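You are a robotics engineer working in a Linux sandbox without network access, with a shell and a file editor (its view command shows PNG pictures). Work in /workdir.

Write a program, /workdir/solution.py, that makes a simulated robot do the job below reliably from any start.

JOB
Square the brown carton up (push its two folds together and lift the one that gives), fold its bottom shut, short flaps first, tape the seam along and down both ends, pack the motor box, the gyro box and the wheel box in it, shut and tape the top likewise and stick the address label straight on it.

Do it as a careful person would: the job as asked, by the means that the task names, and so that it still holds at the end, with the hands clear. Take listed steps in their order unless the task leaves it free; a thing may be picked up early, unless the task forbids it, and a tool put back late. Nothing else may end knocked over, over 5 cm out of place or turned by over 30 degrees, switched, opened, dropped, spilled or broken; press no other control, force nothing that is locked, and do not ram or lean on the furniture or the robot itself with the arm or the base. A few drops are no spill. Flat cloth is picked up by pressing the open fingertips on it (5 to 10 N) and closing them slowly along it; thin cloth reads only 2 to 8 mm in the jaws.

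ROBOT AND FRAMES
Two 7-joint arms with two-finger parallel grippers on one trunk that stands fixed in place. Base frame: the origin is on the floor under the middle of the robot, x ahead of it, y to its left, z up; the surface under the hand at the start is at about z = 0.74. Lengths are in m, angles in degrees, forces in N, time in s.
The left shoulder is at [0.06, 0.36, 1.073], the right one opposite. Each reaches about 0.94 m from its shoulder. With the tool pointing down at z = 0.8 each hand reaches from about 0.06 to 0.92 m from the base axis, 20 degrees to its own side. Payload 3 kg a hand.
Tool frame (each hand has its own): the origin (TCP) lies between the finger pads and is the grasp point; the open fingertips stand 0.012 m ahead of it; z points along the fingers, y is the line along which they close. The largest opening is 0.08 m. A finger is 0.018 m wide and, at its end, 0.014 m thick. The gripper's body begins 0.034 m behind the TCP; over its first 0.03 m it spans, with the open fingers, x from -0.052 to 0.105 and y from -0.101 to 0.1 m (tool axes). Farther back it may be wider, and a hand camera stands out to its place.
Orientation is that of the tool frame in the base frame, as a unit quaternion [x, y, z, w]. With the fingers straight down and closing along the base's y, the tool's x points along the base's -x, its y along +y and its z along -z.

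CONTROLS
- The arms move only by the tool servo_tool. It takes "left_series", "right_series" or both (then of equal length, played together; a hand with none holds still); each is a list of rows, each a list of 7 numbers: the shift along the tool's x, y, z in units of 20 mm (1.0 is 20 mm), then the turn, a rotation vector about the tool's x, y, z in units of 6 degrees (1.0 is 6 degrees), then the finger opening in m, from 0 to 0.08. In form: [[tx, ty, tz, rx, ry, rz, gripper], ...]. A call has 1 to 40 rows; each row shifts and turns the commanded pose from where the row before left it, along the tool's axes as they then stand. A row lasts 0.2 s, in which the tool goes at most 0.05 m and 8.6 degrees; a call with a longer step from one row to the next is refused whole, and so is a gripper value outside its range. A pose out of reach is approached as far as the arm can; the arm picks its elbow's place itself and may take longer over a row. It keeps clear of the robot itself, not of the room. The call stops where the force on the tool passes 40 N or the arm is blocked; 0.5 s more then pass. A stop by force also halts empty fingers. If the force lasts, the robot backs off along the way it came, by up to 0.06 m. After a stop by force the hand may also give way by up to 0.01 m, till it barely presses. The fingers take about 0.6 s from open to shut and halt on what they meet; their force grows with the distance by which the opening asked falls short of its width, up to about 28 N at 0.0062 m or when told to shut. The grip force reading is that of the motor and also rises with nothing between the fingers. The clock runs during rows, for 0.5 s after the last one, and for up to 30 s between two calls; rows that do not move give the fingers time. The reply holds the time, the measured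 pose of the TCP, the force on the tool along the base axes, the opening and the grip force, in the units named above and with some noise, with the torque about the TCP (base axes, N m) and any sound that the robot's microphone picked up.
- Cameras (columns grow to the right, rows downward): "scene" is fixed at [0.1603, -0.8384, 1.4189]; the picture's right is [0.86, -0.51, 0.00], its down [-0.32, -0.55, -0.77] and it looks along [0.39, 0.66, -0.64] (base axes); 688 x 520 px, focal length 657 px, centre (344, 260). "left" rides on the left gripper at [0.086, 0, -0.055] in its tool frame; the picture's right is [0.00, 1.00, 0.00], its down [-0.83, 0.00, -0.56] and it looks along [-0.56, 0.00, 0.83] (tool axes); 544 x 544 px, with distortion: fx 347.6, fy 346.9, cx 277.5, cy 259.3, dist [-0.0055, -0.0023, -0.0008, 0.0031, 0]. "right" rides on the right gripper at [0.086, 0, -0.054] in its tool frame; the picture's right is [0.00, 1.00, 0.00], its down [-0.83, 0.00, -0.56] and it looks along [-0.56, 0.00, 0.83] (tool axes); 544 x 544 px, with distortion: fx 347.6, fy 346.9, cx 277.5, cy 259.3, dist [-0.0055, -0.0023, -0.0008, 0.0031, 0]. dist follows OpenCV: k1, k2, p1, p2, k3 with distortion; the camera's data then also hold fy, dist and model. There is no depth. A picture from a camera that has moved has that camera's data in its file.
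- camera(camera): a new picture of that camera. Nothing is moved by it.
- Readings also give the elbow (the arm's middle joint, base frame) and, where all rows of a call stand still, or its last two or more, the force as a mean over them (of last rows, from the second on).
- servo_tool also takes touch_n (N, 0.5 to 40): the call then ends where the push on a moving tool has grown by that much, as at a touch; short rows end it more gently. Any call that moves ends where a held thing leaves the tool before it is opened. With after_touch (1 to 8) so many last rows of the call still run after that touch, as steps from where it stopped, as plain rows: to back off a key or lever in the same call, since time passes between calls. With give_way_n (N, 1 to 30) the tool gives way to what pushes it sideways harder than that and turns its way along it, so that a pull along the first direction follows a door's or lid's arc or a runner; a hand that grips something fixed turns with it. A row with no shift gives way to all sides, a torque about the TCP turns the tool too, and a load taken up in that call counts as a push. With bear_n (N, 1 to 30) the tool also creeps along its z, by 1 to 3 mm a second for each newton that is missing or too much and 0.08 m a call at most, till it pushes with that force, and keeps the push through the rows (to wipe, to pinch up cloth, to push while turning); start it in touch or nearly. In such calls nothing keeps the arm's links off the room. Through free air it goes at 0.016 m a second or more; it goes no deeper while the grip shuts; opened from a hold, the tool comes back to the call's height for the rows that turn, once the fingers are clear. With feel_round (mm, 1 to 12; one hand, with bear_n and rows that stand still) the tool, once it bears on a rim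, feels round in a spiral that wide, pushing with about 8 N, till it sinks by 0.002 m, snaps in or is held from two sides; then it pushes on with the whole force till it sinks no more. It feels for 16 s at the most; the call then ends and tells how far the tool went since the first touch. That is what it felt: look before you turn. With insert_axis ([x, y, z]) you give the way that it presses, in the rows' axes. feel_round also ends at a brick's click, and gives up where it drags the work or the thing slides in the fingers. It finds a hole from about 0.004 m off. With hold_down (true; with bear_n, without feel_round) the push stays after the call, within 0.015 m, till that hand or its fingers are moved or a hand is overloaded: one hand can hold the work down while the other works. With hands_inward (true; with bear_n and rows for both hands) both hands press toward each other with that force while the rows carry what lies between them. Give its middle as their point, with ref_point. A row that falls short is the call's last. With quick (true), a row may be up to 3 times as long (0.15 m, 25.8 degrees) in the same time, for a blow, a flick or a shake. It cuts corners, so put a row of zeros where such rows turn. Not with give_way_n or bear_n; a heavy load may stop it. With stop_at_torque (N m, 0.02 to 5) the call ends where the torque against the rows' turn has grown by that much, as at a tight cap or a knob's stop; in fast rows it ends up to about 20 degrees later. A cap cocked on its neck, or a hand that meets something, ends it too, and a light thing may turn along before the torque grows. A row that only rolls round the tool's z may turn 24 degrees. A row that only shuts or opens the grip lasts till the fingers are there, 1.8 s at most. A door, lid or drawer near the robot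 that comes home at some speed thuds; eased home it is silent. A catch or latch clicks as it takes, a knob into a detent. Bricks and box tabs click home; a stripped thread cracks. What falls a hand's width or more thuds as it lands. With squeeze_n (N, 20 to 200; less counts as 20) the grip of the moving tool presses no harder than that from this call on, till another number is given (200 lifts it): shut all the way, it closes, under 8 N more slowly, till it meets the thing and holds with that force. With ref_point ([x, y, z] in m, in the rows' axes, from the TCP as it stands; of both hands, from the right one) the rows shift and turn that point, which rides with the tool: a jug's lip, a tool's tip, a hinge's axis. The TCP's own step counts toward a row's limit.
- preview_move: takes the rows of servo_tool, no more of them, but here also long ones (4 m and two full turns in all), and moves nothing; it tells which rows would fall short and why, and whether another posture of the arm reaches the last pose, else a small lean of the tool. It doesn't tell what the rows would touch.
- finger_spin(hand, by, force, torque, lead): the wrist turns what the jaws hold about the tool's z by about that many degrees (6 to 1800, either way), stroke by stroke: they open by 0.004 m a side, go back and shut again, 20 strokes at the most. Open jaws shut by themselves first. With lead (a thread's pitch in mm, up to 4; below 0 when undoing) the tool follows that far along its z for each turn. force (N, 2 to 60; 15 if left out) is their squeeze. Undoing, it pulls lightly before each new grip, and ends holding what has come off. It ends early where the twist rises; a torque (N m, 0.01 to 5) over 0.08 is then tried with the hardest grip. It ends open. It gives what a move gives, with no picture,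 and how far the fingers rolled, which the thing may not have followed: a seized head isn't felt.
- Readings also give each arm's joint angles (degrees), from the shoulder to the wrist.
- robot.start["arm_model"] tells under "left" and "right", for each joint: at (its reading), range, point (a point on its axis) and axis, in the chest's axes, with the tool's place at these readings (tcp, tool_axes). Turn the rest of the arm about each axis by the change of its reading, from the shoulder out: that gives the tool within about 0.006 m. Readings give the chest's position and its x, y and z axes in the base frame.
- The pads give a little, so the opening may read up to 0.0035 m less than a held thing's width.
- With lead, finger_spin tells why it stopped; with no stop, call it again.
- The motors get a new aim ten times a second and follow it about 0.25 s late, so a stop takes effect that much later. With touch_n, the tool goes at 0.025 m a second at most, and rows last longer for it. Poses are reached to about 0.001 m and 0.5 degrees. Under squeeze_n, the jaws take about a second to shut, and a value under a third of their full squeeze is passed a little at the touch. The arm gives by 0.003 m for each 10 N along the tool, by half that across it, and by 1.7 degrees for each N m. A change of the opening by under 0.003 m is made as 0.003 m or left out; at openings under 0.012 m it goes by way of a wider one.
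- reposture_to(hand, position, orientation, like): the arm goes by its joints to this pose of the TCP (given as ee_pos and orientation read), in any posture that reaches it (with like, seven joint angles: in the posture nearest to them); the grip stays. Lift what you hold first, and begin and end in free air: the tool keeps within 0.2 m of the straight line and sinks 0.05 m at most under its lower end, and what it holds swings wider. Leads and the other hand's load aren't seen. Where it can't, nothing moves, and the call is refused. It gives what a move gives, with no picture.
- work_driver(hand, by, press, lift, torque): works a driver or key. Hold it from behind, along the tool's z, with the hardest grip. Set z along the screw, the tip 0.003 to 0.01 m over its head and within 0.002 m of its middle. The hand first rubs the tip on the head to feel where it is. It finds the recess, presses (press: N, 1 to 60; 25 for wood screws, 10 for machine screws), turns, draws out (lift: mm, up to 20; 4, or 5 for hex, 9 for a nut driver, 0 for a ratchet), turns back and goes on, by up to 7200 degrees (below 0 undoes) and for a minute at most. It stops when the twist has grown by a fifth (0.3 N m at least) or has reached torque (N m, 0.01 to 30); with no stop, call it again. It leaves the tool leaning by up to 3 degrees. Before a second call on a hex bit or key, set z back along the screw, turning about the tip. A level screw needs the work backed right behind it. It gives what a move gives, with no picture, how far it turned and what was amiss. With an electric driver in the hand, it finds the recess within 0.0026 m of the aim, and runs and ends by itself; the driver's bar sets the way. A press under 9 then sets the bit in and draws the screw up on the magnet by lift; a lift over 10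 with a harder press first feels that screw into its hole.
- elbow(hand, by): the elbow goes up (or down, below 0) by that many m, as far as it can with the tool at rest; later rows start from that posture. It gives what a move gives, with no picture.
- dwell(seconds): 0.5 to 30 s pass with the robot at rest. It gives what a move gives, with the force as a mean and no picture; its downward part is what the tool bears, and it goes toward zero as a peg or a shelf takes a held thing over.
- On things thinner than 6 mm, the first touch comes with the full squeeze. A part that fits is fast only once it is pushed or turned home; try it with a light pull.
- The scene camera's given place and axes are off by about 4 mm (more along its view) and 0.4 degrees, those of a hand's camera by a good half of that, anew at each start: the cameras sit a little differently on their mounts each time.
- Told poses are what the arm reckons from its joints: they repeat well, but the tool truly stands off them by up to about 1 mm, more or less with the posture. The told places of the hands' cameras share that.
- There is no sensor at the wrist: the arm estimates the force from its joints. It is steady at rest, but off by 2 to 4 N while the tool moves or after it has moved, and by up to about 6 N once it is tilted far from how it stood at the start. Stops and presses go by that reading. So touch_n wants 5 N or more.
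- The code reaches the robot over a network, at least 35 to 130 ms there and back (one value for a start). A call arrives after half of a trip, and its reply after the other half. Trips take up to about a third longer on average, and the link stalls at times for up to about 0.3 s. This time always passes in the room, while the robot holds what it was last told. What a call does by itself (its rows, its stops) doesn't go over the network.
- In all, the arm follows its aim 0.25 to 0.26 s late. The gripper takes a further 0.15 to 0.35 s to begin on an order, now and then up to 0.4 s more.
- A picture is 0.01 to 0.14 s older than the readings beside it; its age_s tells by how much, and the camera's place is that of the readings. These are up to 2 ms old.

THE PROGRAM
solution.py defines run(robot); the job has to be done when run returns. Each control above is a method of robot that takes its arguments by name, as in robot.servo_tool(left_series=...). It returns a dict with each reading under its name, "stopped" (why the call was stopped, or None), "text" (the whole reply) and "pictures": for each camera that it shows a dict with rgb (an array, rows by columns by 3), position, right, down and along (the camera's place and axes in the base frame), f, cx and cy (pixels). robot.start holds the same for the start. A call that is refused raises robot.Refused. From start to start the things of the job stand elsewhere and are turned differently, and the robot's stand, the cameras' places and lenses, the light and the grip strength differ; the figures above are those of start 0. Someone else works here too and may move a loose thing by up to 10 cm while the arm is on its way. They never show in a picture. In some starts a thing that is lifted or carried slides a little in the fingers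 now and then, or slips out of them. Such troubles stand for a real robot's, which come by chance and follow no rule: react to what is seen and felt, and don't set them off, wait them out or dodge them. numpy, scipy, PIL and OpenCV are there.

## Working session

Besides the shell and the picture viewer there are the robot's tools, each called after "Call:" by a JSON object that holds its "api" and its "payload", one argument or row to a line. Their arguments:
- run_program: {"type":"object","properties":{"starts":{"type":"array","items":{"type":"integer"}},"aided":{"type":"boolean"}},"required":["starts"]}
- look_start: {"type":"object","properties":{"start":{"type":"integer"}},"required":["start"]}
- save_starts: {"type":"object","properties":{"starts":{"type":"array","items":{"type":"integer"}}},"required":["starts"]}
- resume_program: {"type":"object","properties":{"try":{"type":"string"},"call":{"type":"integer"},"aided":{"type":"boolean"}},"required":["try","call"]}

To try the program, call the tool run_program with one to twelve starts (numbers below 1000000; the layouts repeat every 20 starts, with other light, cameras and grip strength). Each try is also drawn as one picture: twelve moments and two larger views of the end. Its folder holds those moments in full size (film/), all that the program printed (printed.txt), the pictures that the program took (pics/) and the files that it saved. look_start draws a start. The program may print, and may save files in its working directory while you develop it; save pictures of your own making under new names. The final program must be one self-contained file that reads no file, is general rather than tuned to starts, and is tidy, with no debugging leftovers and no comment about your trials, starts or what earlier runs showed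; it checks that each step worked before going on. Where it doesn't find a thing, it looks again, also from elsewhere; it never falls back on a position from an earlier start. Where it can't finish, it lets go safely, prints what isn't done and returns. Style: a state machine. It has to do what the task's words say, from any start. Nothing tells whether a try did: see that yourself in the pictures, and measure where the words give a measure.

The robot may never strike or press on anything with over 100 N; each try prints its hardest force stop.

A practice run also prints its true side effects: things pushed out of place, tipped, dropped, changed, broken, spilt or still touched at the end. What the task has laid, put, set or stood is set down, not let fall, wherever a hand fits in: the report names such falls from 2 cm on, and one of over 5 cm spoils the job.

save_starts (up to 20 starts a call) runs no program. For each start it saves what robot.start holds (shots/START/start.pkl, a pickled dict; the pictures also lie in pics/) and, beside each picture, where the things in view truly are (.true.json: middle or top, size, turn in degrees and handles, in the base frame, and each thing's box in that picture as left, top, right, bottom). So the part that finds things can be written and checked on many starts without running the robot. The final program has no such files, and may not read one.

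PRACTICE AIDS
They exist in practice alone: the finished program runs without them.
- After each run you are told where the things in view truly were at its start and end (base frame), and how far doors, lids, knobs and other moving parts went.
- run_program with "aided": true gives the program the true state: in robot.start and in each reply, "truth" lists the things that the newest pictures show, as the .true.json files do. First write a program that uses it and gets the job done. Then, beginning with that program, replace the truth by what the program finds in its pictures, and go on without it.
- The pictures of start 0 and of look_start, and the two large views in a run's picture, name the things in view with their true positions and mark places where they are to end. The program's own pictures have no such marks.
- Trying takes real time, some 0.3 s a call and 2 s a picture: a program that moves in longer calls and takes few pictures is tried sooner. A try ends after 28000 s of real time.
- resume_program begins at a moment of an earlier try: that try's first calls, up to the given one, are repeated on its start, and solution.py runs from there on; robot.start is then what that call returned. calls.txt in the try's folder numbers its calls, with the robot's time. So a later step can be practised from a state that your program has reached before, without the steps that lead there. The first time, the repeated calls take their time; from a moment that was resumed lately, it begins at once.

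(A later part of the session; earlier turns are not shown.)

View /workdir/tmp/m.png

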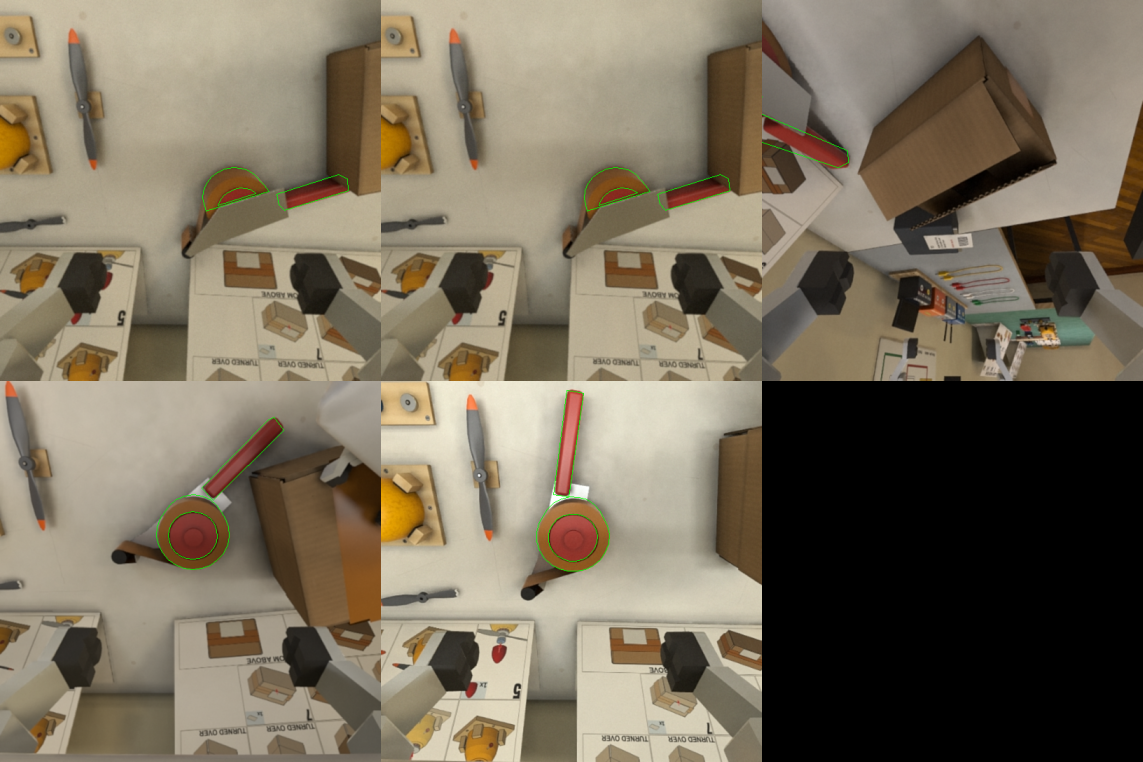

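```bash
cd /workdir; cat src/a_base.py src/b_arms.py src/c_moves.py
```

```text
"""Square, shut, tape, pack, close and label a carton with two arms."""

import math
import re
from collections import Counter
from contextlib import contextmanager, suppress
from functools import partial
from typing import NamedTuple

import cv2
import numpy as np
from scipy.optimize import least_squares, minimize
from scipy.spatial.transform import Rotation

# ---------------------------------------------------------------- geometry

X, Y, Z = np.eye(3)
ORIGIN = np.zeros(3)


def vec(*values):
    return np.array(values, float)


def unit(v):
    return v / np.linalg.norm(v)


def sin(degrees):
    return math.sin(math.radians(degrees))


def cos(degrees):
    return math.cos(math.radians(degrees))


def wrap(degrees, period=360):
    """The equal angle nearest to zero."""
    return (degrees + period / 2) % period - period / 2


def heading(v):
    return math.degrees(math.atan2(v[1], v[0]))


def ramp(value, low, high):
    """0 at low, 1 at high."""
    return np.clip((value - low) / (high - low), 0, 1)


def span(start, stop, step):
    """Values after start, up to stop, at most step apart."""
    count = max(1, math.ceil(abs(stop - start) / step - 1e-9))
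    return np.linspace(start, stop, count + 1)[1:]


def turned(axis, degrees):
    return cv2.Rodrigues(axis * math.radians(degrees))[0]


def axes(z, x):
    """The orientation with that z axis and its x axis nearest to x."""
    z = unit(z)
    x = unit(x - z * (x @ z))
    return np.column_stack([x, np.cross(z, x), z])


class Pose(NamedTuple):
    p: np.ndarray
    R: np.ndarray

    def __call__(self, points):
        return self.p + np.asarray(points) @ self.R.T

    def __matmul__(self, other):
        return Pose(self(other.p), self.R @ other.R)

    def inverse(self):
        return Pose(-self.p @ self.R, self.R.T)

    def shifted(self, shift):
        return Pose(self.p + shift, self.R)

    def blend(self, other, share):
        turn = Rotation.from_matrix(self.R.T @ other.R).as_rotvec()
        return Pose(self.p + share * (other.p - self.p), self.R @ cv2.Rodrigues(share * turn)[0])

    def angle_to(self, other):
        return math.degrees(math.acos(np.clip((np.trace(self.R.T @ other.R) - 1) / 2, -1, 1)))

    @property
    def yaw(self):
        return heading(self.R[:, 0])


def place(x, y, z, yaw=0.0):
    return Pose(vec(x, y, z), turned(Z, yaw))


def twist(axis, degrees):
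    return Pose(ORIGIN, turned(axis, degrees))


def apart(a, b):
    return np.linalg.norm((a.p - b.p)[:2])


def corners(low, high):
    return np.stack(np.meshgrid(*zip(low, high)), -1).reshape(-1, 3)


def circle(radius, count=48):
    return np.array([vec(radius * cos(angle), radius * sin(angle), 0) for angle in np.arange(count) * 360 / count])


def put(own, point, R):
    """The pose with orientation R whose own point lies at point."""
    return Pose(point - R @ own, R)


# ---------------------------------------------------------------- the things

TABLE = 0.74

# The carton's frame lies in the middle of its walls, x along the seam, z toward the end in work.
LENGTH, WIDTH = 0.095, 0.0675  # half of the inside
BOARD = 0.0035
FLAP = 0.067
SHORT_HINGE, LONG_HINGE, LID = 0.0415, 0.0455, 0.0465
ON_SIDE, ON_FLAPS, ON_BOTTOM = TABLE + 0.071, TABLE + 0.113, TABLE + LID  # heights of that middle
FLAT_LENGTH, FLAT_WIDTH = LENGTH + WIDTH, 0.1115

BOXES = {"motor box": vec(0.068, 0.048, 0.036), "gyro box": vec(0.060, 0.042, 0.026),
         "wheel box": vec(0.086, 0.045, 0.030)}

# The gun's frame lies in its handle, x toward the roller, y toward the roll.
GUN_HEIGHT = TABLE + 0.029
HANDLE = corners((-0.1, -0.011, -0.012), (0.03, 0.011, 0.012))
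ROLLER, ROLLER_RADIUS = vec(0.194, -0.033, 0), 0.012
NOSE = vec(0.2025, -0.0415, -0.028)
CREEP = 0.00033  # of the hanging gun out of the jaws, for each degree that it is levered in them
ROLL, ROLL_RADIUS = vec(0.0875, 0.0265, 0), 0.055
ROLL_RIMS = np.vstack([ROLL + circle(ROLL_RADIUS, 24) + side * 0.025 * Z for side in (-1, 1)])
# How the gun may come to rest, in a frame on the table under its roll, with x toward its nose.
GUN_RESTS = {name: put(ROLL, height * Z, turned(Y, pitch) @ turned(X, roll)) for name, height, pitch, roll in (
    ("upright", 0.029, 0, 0), ("on its back", 0.029, -4, 180), ("on its rim", 0.055, -22, -90), ("on its edge", 0.059, -6, 90))}
TAIL = 0.052  # of tape down each end

LEAFLET_LEAN, LEAFLET_TOP = 29.5, TABLE + 0.265


class Trouble(Exception):
    """A step did not go as it should."""


class OutOfReach(Trouble):
    """A hand fell short of a pose."""

    def __str__(self):
        return f"the {self.args[0]} hand fell short"


class Lost(Trouble):
    """A thing has slipped out of the hands."""


class Unseen(Trouble):
    """A thing was not found in the pictures."""

    def __str__(self):
        return f"the {self.args[0]} was not found"


def expect(condition, trouble, kind=Trouble):
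    if not condition:
        raise kind(trouble)


# ---------------------------------------------------------------- the arms

HANDS = LEFT, RIGHT = "left", "right"
SIDE = {LEFT: 1, RIGHT: -1}
SHOULDER = {hand: vec(0.06, 0.36 * SIDE[hand], 1.073) for hand in HANDS}
DOWN = axes(-Z, -X)
WRIST_MIDDLE = -45
CLEAR_HEIGHT = 1.04
PARK = {LEFT: Pose(vec(0.44, 0.24, 1.08), DOWN), RIGHT: Pose(vec(0.44, -0.52, 1.08), DOWN)}
PARK_JOINTS = {LEFT: [18, -25, 0, 145, 0, 60, 18], RIGHT: [-23, -23, 0, 143, 0, 60, -23]}
ELBOW_OUT = [-45, 55, 75, 96, -40, 80, -78]  # of the right arm, so that the left hand can work beside its forearm
WRIST_ACROSS = [45, 0, 0, 140, 115, 30, -135]  # of the left arm, so that its hand can point to the right


def hand_parts(opening):
    """Boxes that outline a hand: fingers, palm, motor, camera and wrist."""
    return [((-0.009, opening / 2, -0.034), (0.009, opening / 2 + 0.015, 0.012)),
            ((-0.009, -opening / 2 - 0.015, -0.034), (0.009, -opening / 2, 0.012)),
            ((-0.019, -0.102, -0.15), (0.019, 0.102, -0.036)),
            ((-0.052, -0.016, -0.078), (-0.026, 0.016, -0.034)),
            ((0.067, -0.013, -0.075), (0.105, 0.013, -0.036)),
            ((-0.042, -0.042, -0.26), (0.042, 0.042, -0.1))]


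def lean_and_spin(R):
    """Splits an orientation into a lean from the vertical and a spin from DOWN."""
    axis = np.cross(-Z, R[:, 2])
    size = np.linalg.norm(axis)
    lean = axis / size * math.atan2(size, -R[2, 2]) if size > 1e-9 else ORIGIN
    return lean, heading(-cv2.Rodrigues(-lean)[0] @ R[:, 0])


def wrist_angle(hand, pose, near=WRIST_MIDDLE):
    """About what the last joint reads at that pose, and the spin that goes with it."""
    bearing = heading(pose.p - SHOULDER[hand])
    angle = near + wrap(SIDE[hand] * (lean_and_spin(pose.R)[1] - bearing) - near)
    return angle, bearing + SIDE[hand] * angle


def within_reach(hand, pose):
    """That pose, drawn in or out if the arm would be stretched or folded up."""
    arm = pose(-0.23 * Z) - SHOULDER[hand]
    out, limits = math.hypot(*arm[:2]), np.sqrt(np.maximum(vec(0.3, 0.76) ** 2 - arm[2] ** 2, 0))
    return pose.shifted((np.clip(out, *limits) - out) * unit(arm * (X + Y)))


class Arms:
    """Moves the hands through poses given in the base frame."""

    def __init__(self, robot):
        self.robot = robot
        self.reading = robot.start
        self.aim = {hand: self.pose(hand) for hand in HANDS}
        self.opening = {hand: float(np.clip(self.gap(hand), 0, 0.08)) for hand in HANDS}
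        self.heard = ""
        self.trail = []

    def pose(self, hand):
        turn = Rotation.from_quat(self.reading[hand + "_orientation"])
        return Pose(vec(*self.reading[hand + "_ee_pos"]), turn.as_matrix())

    def gap(self, hand):
        return self.reading[hand + "_finger_gap"]

    def holds(self, hand):
        """Whether the shut fingers are kept apart by something thick."""
        return self.opening[hand] == 0 and self.gap(hand) > 0.012

    def squeeze(self):
        """By how much a thing between the hands keeps them farther apart than they were told to be."""
        return np.linalg.norm(self.pose(LEFT).p - self.pose(RIGHT).p) - np.linalg.norm(self.aim[LEFT].p - self.aim[RIGHT].p)

    def order(self, control, **arguments):
        try:
            self.reading = getattr(self.robot, control)(**arguments)
        except self.robot.Refused as refusal:
            raise Trouble(f"the robot refused: {refusal}") from None
        self.heard += " ".join(str(value) for key, value in self.reading.items() if "heard" in key)

    def dwell(self, seconds):
        self.order("dwell", seconds=seconds)

    def settle(self, hands=HANDS):
        """Takes the measured poses for the commanded ones."""
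        for hand in hands:
            self.aim[hand] = self.pose(hand)

    def rows(self, hand, poses):
        rows, last = [], self.aim[hand]
        for pose in poses:
            step = last.inverse() @ pose
            turn = Rotation.from_matrix(step.R).as_rotvec(degrees=True)
            rows.append([*map(float, step.p / 0.02), *map(float, turn / 6), self.opening[hand]])
            last = pose
        return rows

    def play(self, paths, **options):
        """One row for each pose. Tells whether a touch that was asked for ended it."""
        count = len(next(iter(paths.values())))
        for first in range(0, count, 40):
            part = {hand: path[first:first + 40] for hand, path in paths.items()}
            holding = [hand for hand in part if self.holds(hand)]
            self.order("servo_tool", **{hand + "_series": self.rows(hand, path) for hand, path in part.items()}, **options)
            stopped = self.reading["stopped"] or ""
            row = re.search(r"row (\d+)", stopped)
            gone = int(row[1]) - 1 if row else 40
            self.trail.append(({hand: [self.aim[hand], *path[:gone]] for hand, path in part.items()}, dict(self.opening)))
            self.aim.update({hand: path[-1] for hand, path in part.items()})
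            touched = "touch_n" in options and "force on the tool" in stopped
            short = [hand for hand in part if hand + " hand out of reach" in self.reading["text"]]
            if stopped or short:
                self.settle(HANDS if stopped and "changed by" not in stopped else part)
            expect(all(map(self.holds, holding)), "a thing has slipped out of the fingers", Lost)
            if touched:
                return True
            expect(not stopped, "a move was " + stopped.split(";")[0].split(" (the")[0])
            if short:
                raise OutOfReach(short[0])
        return False

    def move(self, ways, opening=None, step=0.04, turn=8, **options):
        """Straight lines from pose to pose; with two hands, their poses are reached together."""
        if opening is not None:
            self.opening.update({hand: float(opening) for hand in ways})
        paths = {hand: [] for hand in ways}
        now = {hand: self.aim[hand] for hand in ways}
        for goals in zip(*ways.values()):
            goals = dict(zip(ways, goals))
            size = max(max(np.linalg.norm(goal.p - now[hand].p) / step, goal.angle_to(now[hand]) / turn)
                       for hand, goal in goals.items())
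            for hand, goal in goals.items():
                paths[hand] += [now[hand].blend(goal, share) for share in span(0, 1, 1 / max(size, 1))]
            now = goals
        return self.play(paths, **options)

    def persist(self, ways, tries=3, **options):
        """Like move, but after a jolt has stopped the hands they go on from where they are."""
        try:
            self.move(ways, **options)
        except Trouble as trouble:
            if isinstance(trouble, Lost) or tries == 1:
                raise
            behind = np.sum([[np.linalg.norm(pose.p - self.aim[hand].p) for pose in way] for hand, way in ways.items()], 0)
            self.persist({hand: way[behind.argmin():] for hand, way in ways.items()}, tries - 1, step=0.004)

    def shift(self, hands, by, **options):
        return self.move({hand: [self.aim[hand].shifted(by)] for hand in hands}, **options)

    def grip(self, hand, opening, **options):
        self.opening[hand] = float(opening)
        self.order("servo_tool", **{hand + "_series": self.rows(hand, [self.aim[hand]])}, **options)
        self.trail.append(({hand: [self.aim[hand]]}, dict(self.opening)))

    @contextmanager
    def undone_on_trouble(self):
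        """If something goes wrong within, the hands go back the way they came, and so put back what they hold."""
        self.trail = []
        try:
            yield
        except Lost:
            raise
        except Trouble:
            for ways, openings in self.trail[::-1]:
                for hand in ways:
                    if self.opening[hand] != openings[hand]:
                        self.grip(hand, openings[hand])
                self.move({hand: way[::-1] for hand, way in ways.items()}, step=0.02, turn=8.5)
            raise

    def flight(self, hand, goal, height):
        """Up, over and down, turning the way that the wrist allows."""
        start = self.aim[hand]
        spins = (wrist_angle(hand, start, self.reading[hand + "_joint angles"][6])[1],
                 wrist_angle(hand, goal)[1])
        leans = lean_and_spin(start.R)[0], lean_and_spin(goal.R)[0]
        ends = [pose.shifted(Z * max(0, height - pose.p[2])) for pose in (start, goal)]
        size = max(np.linalg.norm(ends[1].p - ends[0].p) / 0.045,
                   math.hypot(spins[1] - spins[0], math.degrees(np.linalg.norm(leans[1] - leans[0]))) / 7.5)
        over = [Pose(ends[0].p + share * (ends[1].p - ends[0].p),
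                     cv2.Rodrigues(leans[0] + share * (leans[1] - leans[0]))[0]
                     @ turned(Z, spins[0] + share * (spins[1] - spins[0])) @ DOWN)
                for share in span(0, 1, 1 / max(size, 1))]
        return [ends[0]], over, [goal]

    def fly(self, goals, opening, height):
        ways = {hand: [] for hand in goals}
        for legs in zip(*(self.flight(hand, goal, height) for hand, goal in goals.items())):
            count = max(map(len, legs))
            for hand, leg in zip(goals, legs):
                ways[hand] += leg + leg[-1:] * (count - len(leg))
        pace = 0.55 if any(map(self.holds, goals)) else 1
        self.move(ways, opening=opening, step=0.048 * pace, turn=8.4 * pace)

    def travel(self, goals, opening=None, height=CLEAR_HEIGHT):
        """Takes hands through free air, above that height; an arm that falls short draws back and starts anew."""
        try:
            self.fly(goals, opening, height)
        except OutOfReach as short:
            hand, = short.args
            if "other arm" in self.reading["text"]:
                self.shift([hand], 0.1 * SIDE[hand] * Y)
            else:
                self.reposture(hand, PARK[hand], PARK_JOINTS[hand])
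            self.fly(goals, opening, height)

    def reposture(self, hand, pose, joints):
        """Takes a hand to that pose, with the arm's joints about at those angles."""
        self.order("reposture_to", hand=hand, position=pose.p.tolist(), like=joints,
                   orientation=Rotation.from_matrix(pose.R).as_quat().tolist())
        if self.reading["stopped"]:
            self.settle()
            raise Trouble(f"the {hand} arm was stopped while it changed its posture")
        self.aim[hand] = pose

    def park(self, hands=HANDS):
        """Takes the hands out of the way, and elbows that have wandered back to their usual places."""
        self.travel({hand: PARK[hand] for hand in hands})
        for hand in hands:
            if np.abs(vec(*self.reading[hand + "_joint angles"]) - PARK_JOINTS[hand]).max() > 15:
                self.reposture(hand, PARK[hand], PARK_JOINTS[hand])

# ---------------------------------------------------------------- where the hands go
# Each function gives hand poses in the frame of the thing that is worked on.

NEAR_EDGE, FAR_EDGE = vec(0.009, 0, 0.012), vec(-0.009, 0, 0.012)  # of the fingertips, as from the camera
FINGER_WIDTH = 0.018
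GUN_GRIP = Pose(0.017 * X, np.diag([-1.0, 1, -1]))
CLAMP_OPENING, HOLD_OPENING, SHORT_OPENING = 0.03, 0.042, 0.055
GRASP_SLACK = 0.02  # by which the jaws are wider than a box
BOX_SQUEEZE = 24
OVERBEND = 131  # the end walls' angle from which they spring back to square
FAR_LEAN = 5  # of the gun at the carton's far end


def leaning(push, degrees, camera):
    """Fingers down and tipped toward push; camera tells the side on which the camera rides."""
    return axes(push * sin(degrees) - Z * cos(degrees), camera)


def at(frame, beats):
    """Turns a list of {hand: pose in that frame} into {hand: list of poses in the base frame}."""
    return {hand: [frame @ beat[hand] for beat in beats] for hand in beats[0]}


def at_left_fold(x, z):
    return put(FAR_EDGE, vec(x, 0, z), leaning(X, 5, -X))


def at_right_fold(x, z):
    return put(NEAR_EDGE, vec(x, 0, z), leaning(-X, 20, -X))


def backstop(rise=0.0, back=0.0):
    """The left fingertips behind the flat carton's left fold."""
    return at_left_fold(-FLAT_LENGTH - 0.0075 - back, rise)


def at_both_folds():
    return {LEFT: backstop(0.007), RIGHT: at_right_fold(FLAT_LENGTH + 0.01, 0.0082)}


def backing_off(rise):
    """The left hand's way from behind the fold, round the wall that leans on it."""
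    return [{LEFT: backstop(rise + up, back)} for up, back in ((0, 0.02), (0.08, 0.03), (0.125, 0.03))]


def opening_arc(angle):
    """Where the right fold is led while the walls stand at that angle, and how the backstop rises.

    Past the ride angle the left wall leans on the left hand's body, and the carton slides away from it.
    """
    ride, arm = 49.7, 0.0625
    leaned = max(angle, ride)
    x = 0.138 + 2 * WIDTH * (cos(angle) - 1) + np.interp(angle, (6, 22), (0, 0.008)) + arm * (cos(ride) - cos(leaned))
    z = 0.0082 + 2 * WIDTH * (sin(angle) - 0.035) - np.interp(angle, (50, 60), (0, 0.002))
    return x, z, arm * (sin(leaned) - sin(ride))


def on_top_wall(angle, rise=0.0):
    """Both hands on the tube's upper wall while the end walls stand at that angle, as from the lower wall."""
    x, z = 2 * WIDTH * cos(angle), 2 * WIDTH * sin(angle) + 0.004 + rise
    return {LEFT: at_left_fold(x - 0.072, z), RIGHT: at_right_fold(x + 0.072, z)}


def tube_hold(gap, rise=0.0):
    """Both hands from above on the end walls of the squared tube, which lies with its top flaps toward y.

    They are rolled, so that the two fingertips of each bear at different heights and keep the walls upright.
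    """
    reach = LENGTH + BOARD + gap
    return {LEFT: put(FAR_EDGE, vec(-reach, 0, 0.044 + rise), turned(X, 20) @ leaning(X, 22, -X)),
            RIGHT: put(NEAR_EDGE, vec(reach, 0, 0.044 + rise), turned(X, -20) @ leaning(-X, 22, -X))}


def tube_clamp(gap):
    """Both hands from the sides on the tube's end walls, rolled so that they can tip it a quarter turn."""
    down = Y * sin(55) - Z * cos(55)
    return {hand: put(NEAR_EDGE, vec(0, -0.018, 0.038) - inward * (LENGTH + BOARD + gap),
                      axes(inward * cos(18) + down * sin(18), inward))
            for hand, inward in ((LEFT, X), (RIGHT, -X))}


def flap_pinch(rise=0.0):
    """The right hand astride the upright right long flap."""
    return Pose(vec(0, -WIDTH - BOARD / 2, LONG_HINGE + FLAP - 0.016 + rise), DOWN)


def on_short_flaps(inside, height):
    """Each hand astride an end wall, its inner fingertip that far inside and above the hinge."""
    beat = {}
    for hand, inward in ((LEFT, X), (RIGHT, -X)):
        R = leaning(inward, 18, SIDE[hand] * Y) @ turned(Y, -18)
        finger = vec(0, math.copysign(SHORT_OPENING / 2, R[:, 1] @ inward), 0.012)
        beat[hand] = put(finger, inward * (inside - LENGTH) + Z * (SHORT_HINGE + height), R)
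    return beat


def on_long_flaps(angle, rise=0.0, out=0.0):
    """The fingertips on the outside of the long flaps, folded in by that angle."""
    beat = {}
    for hand in HANDS:
        inward = -SIDE[hand] * Y
        R = leaning(inward, 22, -inward)
        along, face = inward * sin(angle) + Z * cos(angle), Z * sin(angle) - inward * cos(angle)
        reach = FLAP * along + 0.019 * R[:, 2] if angle < -22 else 0.048 * along
        point = -inward * (WIDTH + out) + Z * (LONG_HINGE + rise) + reach + BOARD * face - SIDE[hand] * 0.02 * X
        beat[hand] = put(FAR_EDGE, point, R)
    return beat


def in_long_flaps(angle, rise=0.0):
    """The fingertips on the inside of the long flaps, folded in by that angle."""
    beat = {}
    for hand in HANDS:
        inward = -SIDE[hand] * Y
        point = (-inward * WIDTH + Z * (LONG_HINGE + rise) - SIDE[hand] * 0.02 * X
                 + 0.05 * (inward * sin(angle) + Z * cos(angle)))
        beat[hand] = put(NEAR_EDGE, point, leaning(inward, 20, -inward))
    return beat


def on_both_short_flaps(rise):
    """The left fingertips on both short flaps, out of the right long flap's sweep."""
    return put(NEAR_EDGE, vec(0, 0.04, SHORT_HINGE + rise), leaning(-Y, 12, Y))


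def box_grip(size, rise=0.0):
    """A hand on the box's upper rim, a little toward the end at which its camera rides."""
    return Pose(vec(-0.014, 0, size[2] / 2 + 0.003 + rise), DOWN)


def box_touches(size):
    """The ways to set both fingertips on a box, as far apart as its top allows: each with its opening."""
    top = (TABLE + size[2]) * Z
    for spin in range(0, 360, 30):
        room = min((size[0] - 0.018) / max(abs(sin(spin)), 0.1), (size[1] - 0.018) / max(abs(cos(spin)), 0.1))
        for touch in (put(0.012 * Z, top, DOWN), put(NEAR_EDGE, top, leaning(X, 18, -X))):
            yield twist(Z, spin) @ touch, room - 0.014


def in_carton(end, height):
    """A hand between the short flaps, toward that end (1 is far, -1 near), its camera toward the other."""
    return Pose(vec(0.029 * end, 0, height), axes(-Z, -end * X))


def across_seam(rise):
    """The left fingertips on both long flaps, near the robot's end, the wrist away from the right arm."""
    push = vec(cos(50), -sin(50), 0)
    return put(NEAR_EDGE, vec(-0.06, 0, LID + rise), leaning(push, 30, -push))


def across_far_end(rise):
    """The right fingertips on both long flaps alike, so that they don't turn the carton."""
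    return put(NEAR_EDGE, vec(0.07, 0, LID + rise), leaning(-X, 30, -X))


def beside_seam(rise):
    """The left fingertips on the left edge of the lid, out of the gun's way."""
    return put(NEAR_EDGE, vec(-0.01, 0.058, LID + rise), leaning(-Y, 30, Y))


def gun_raised(gun, grip):
    """The hand's way while it raises the lying gun about its nose; held level, the gun would tip in the fingers."""
    way = [gun @ put(NOSE, NOSE, turned(vec(cos(30), sin(30), 0), angle)) @ grip for angle in range(0, 56, 5)]
    return way[:4] + [within_reach(RIGHT, pose) for pose in way[4:] + [way[-1].shifted(vec(-0.06, 0, 0.08))]]


def gun_at(x, z, lean, skew=0.0):
    """The gun with its roller there, running toward the robot, its handle leaning back by that angle.

    The farther it leans, the more of the skew turns it to the left, about the roller's right end.
    """
    nose, roll = -Z * cos(lean) - X * sin(lean), X * cos(lean) - Z * sin(lean)
    R = turned(Z, skew * ramp(lean, -10, -45)) @ np.column_stack([nose, roll, np.cross(nose, roll)])
    return put(ROLLER + 0.025 * Z, vec(x, -0.025, z), R)


def close_stations(*stations):
    """Stations of (x, z, lean, lever) on the way through those, close enough to keep the roller on its line."""
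    found = []
    for start, stop in zip(stations, stations[1:]):
        size = max(math.hypot(*(stop - start)[:2]) / 0.007, abs(stop[2] - start[2]) / 3, abs(stop[3] - start[3]) / 2, 1)
        found += [start + share * (stop - start) for share in span(0, 1, 1 / size)]
    return found


def side_clamp(lean, gap):
    """Both hands on the long walls of the carton standing upright, leaning from above by that angle.

    With a lean below 0 they lean from below, and the fingertips' other edge bears.
    """
    beat = {}
    for hand in HANDS:
        inward = -SIDE[hand] * Y
        R = axes(inward * cos(lean) - Z * sin(lean), Z)
        edge, height = (NEAR_EDGE, 0.022) if lean >= 0 else (FAR_EDGE, 0.004)
        beat[hand] = put(edge, height * Z - inward * (WIDTH + BOARD + gap), R)
    return beat


CAMERA = Pose(vec(0.086, 0, -0.055), Rotation.from_matrix(
    np.column_stack([Y, vec(-0.828, 0, -0.561), vec(-0.561, 0, 0.828)])).as_matrix())


def viewpoint(target, bearing, elevation, distance):
    """The hand whose camera sees the target from that bearing, clear of its own fingers."""
    back = vec(cos(bearing), sin(bearing), 0)
    eye = target + distance * (back * cos(elevation) + Z * sin(elevation))
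    along = -back * cos(elevation - 8) - Z * sin(elevation - 8)
    return Pose(eye, axes(along, np.cross(back, Z))) @ CAMERA.inverse()


def on_label(x, z, pitch):
    """The left hand holding the label by the end from which the frame's x runs."""
    return Pose(vec(x, 0, z), axes(X * cos(pitch) - Z * sin(pitch), Y))


def label_press(x, z, lean=0):
    """The right fingertips side by side on the label, leaning away from the left hand."""
    return put(NEAR_EDGE if lean else 0.012 * Z, vec(x, 0, z), leaning(-X, lean, X))


def above(point, attempt=0):
    """A viewpoint over that point of the table; each further attempt looks from elsewhere."""
    bearing, elevation = ((180, 76), (150, 68), (210, 68))[attempt % 3]
    return viewpoint(vec(np.clip(point[0], 0.42, 0.7), point[1], TABLE), bearing, elevation, 0.42)


def around(pose, attempt=0):
    """Viewpoints for both hands, across opposite corners of the carton."""
    bearing = 65 + wrap(pose.yaw - 15, 90) + (0, -18, 18)[attempt % 3]
    return {hand: viewpoint(pose.p, bearing - 180 * (hand == RIGHT), 48, 0.33 + 0.03 * (attempt > 0)) for hand in HANDS}


def from_the_right(pose):
    """A viewpoint for the right hand while the left one is at the carton."""
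    return viewpoint(pose.p, pose.yaw - 80, 50, 0.33)


def facing_ends(pose, attempt=0):
    """Viewpoints from which the left hand sees the carton's lid and far end, the right hand its lid and near end."""
    bearing = pose.yaw + (36, 28, 44)[attempt % 3]
    return {hand: viewpoint(pose.p, bearing - 180 * (hand == RIGHT), 42, 0.37) for hand in HANDS}
```

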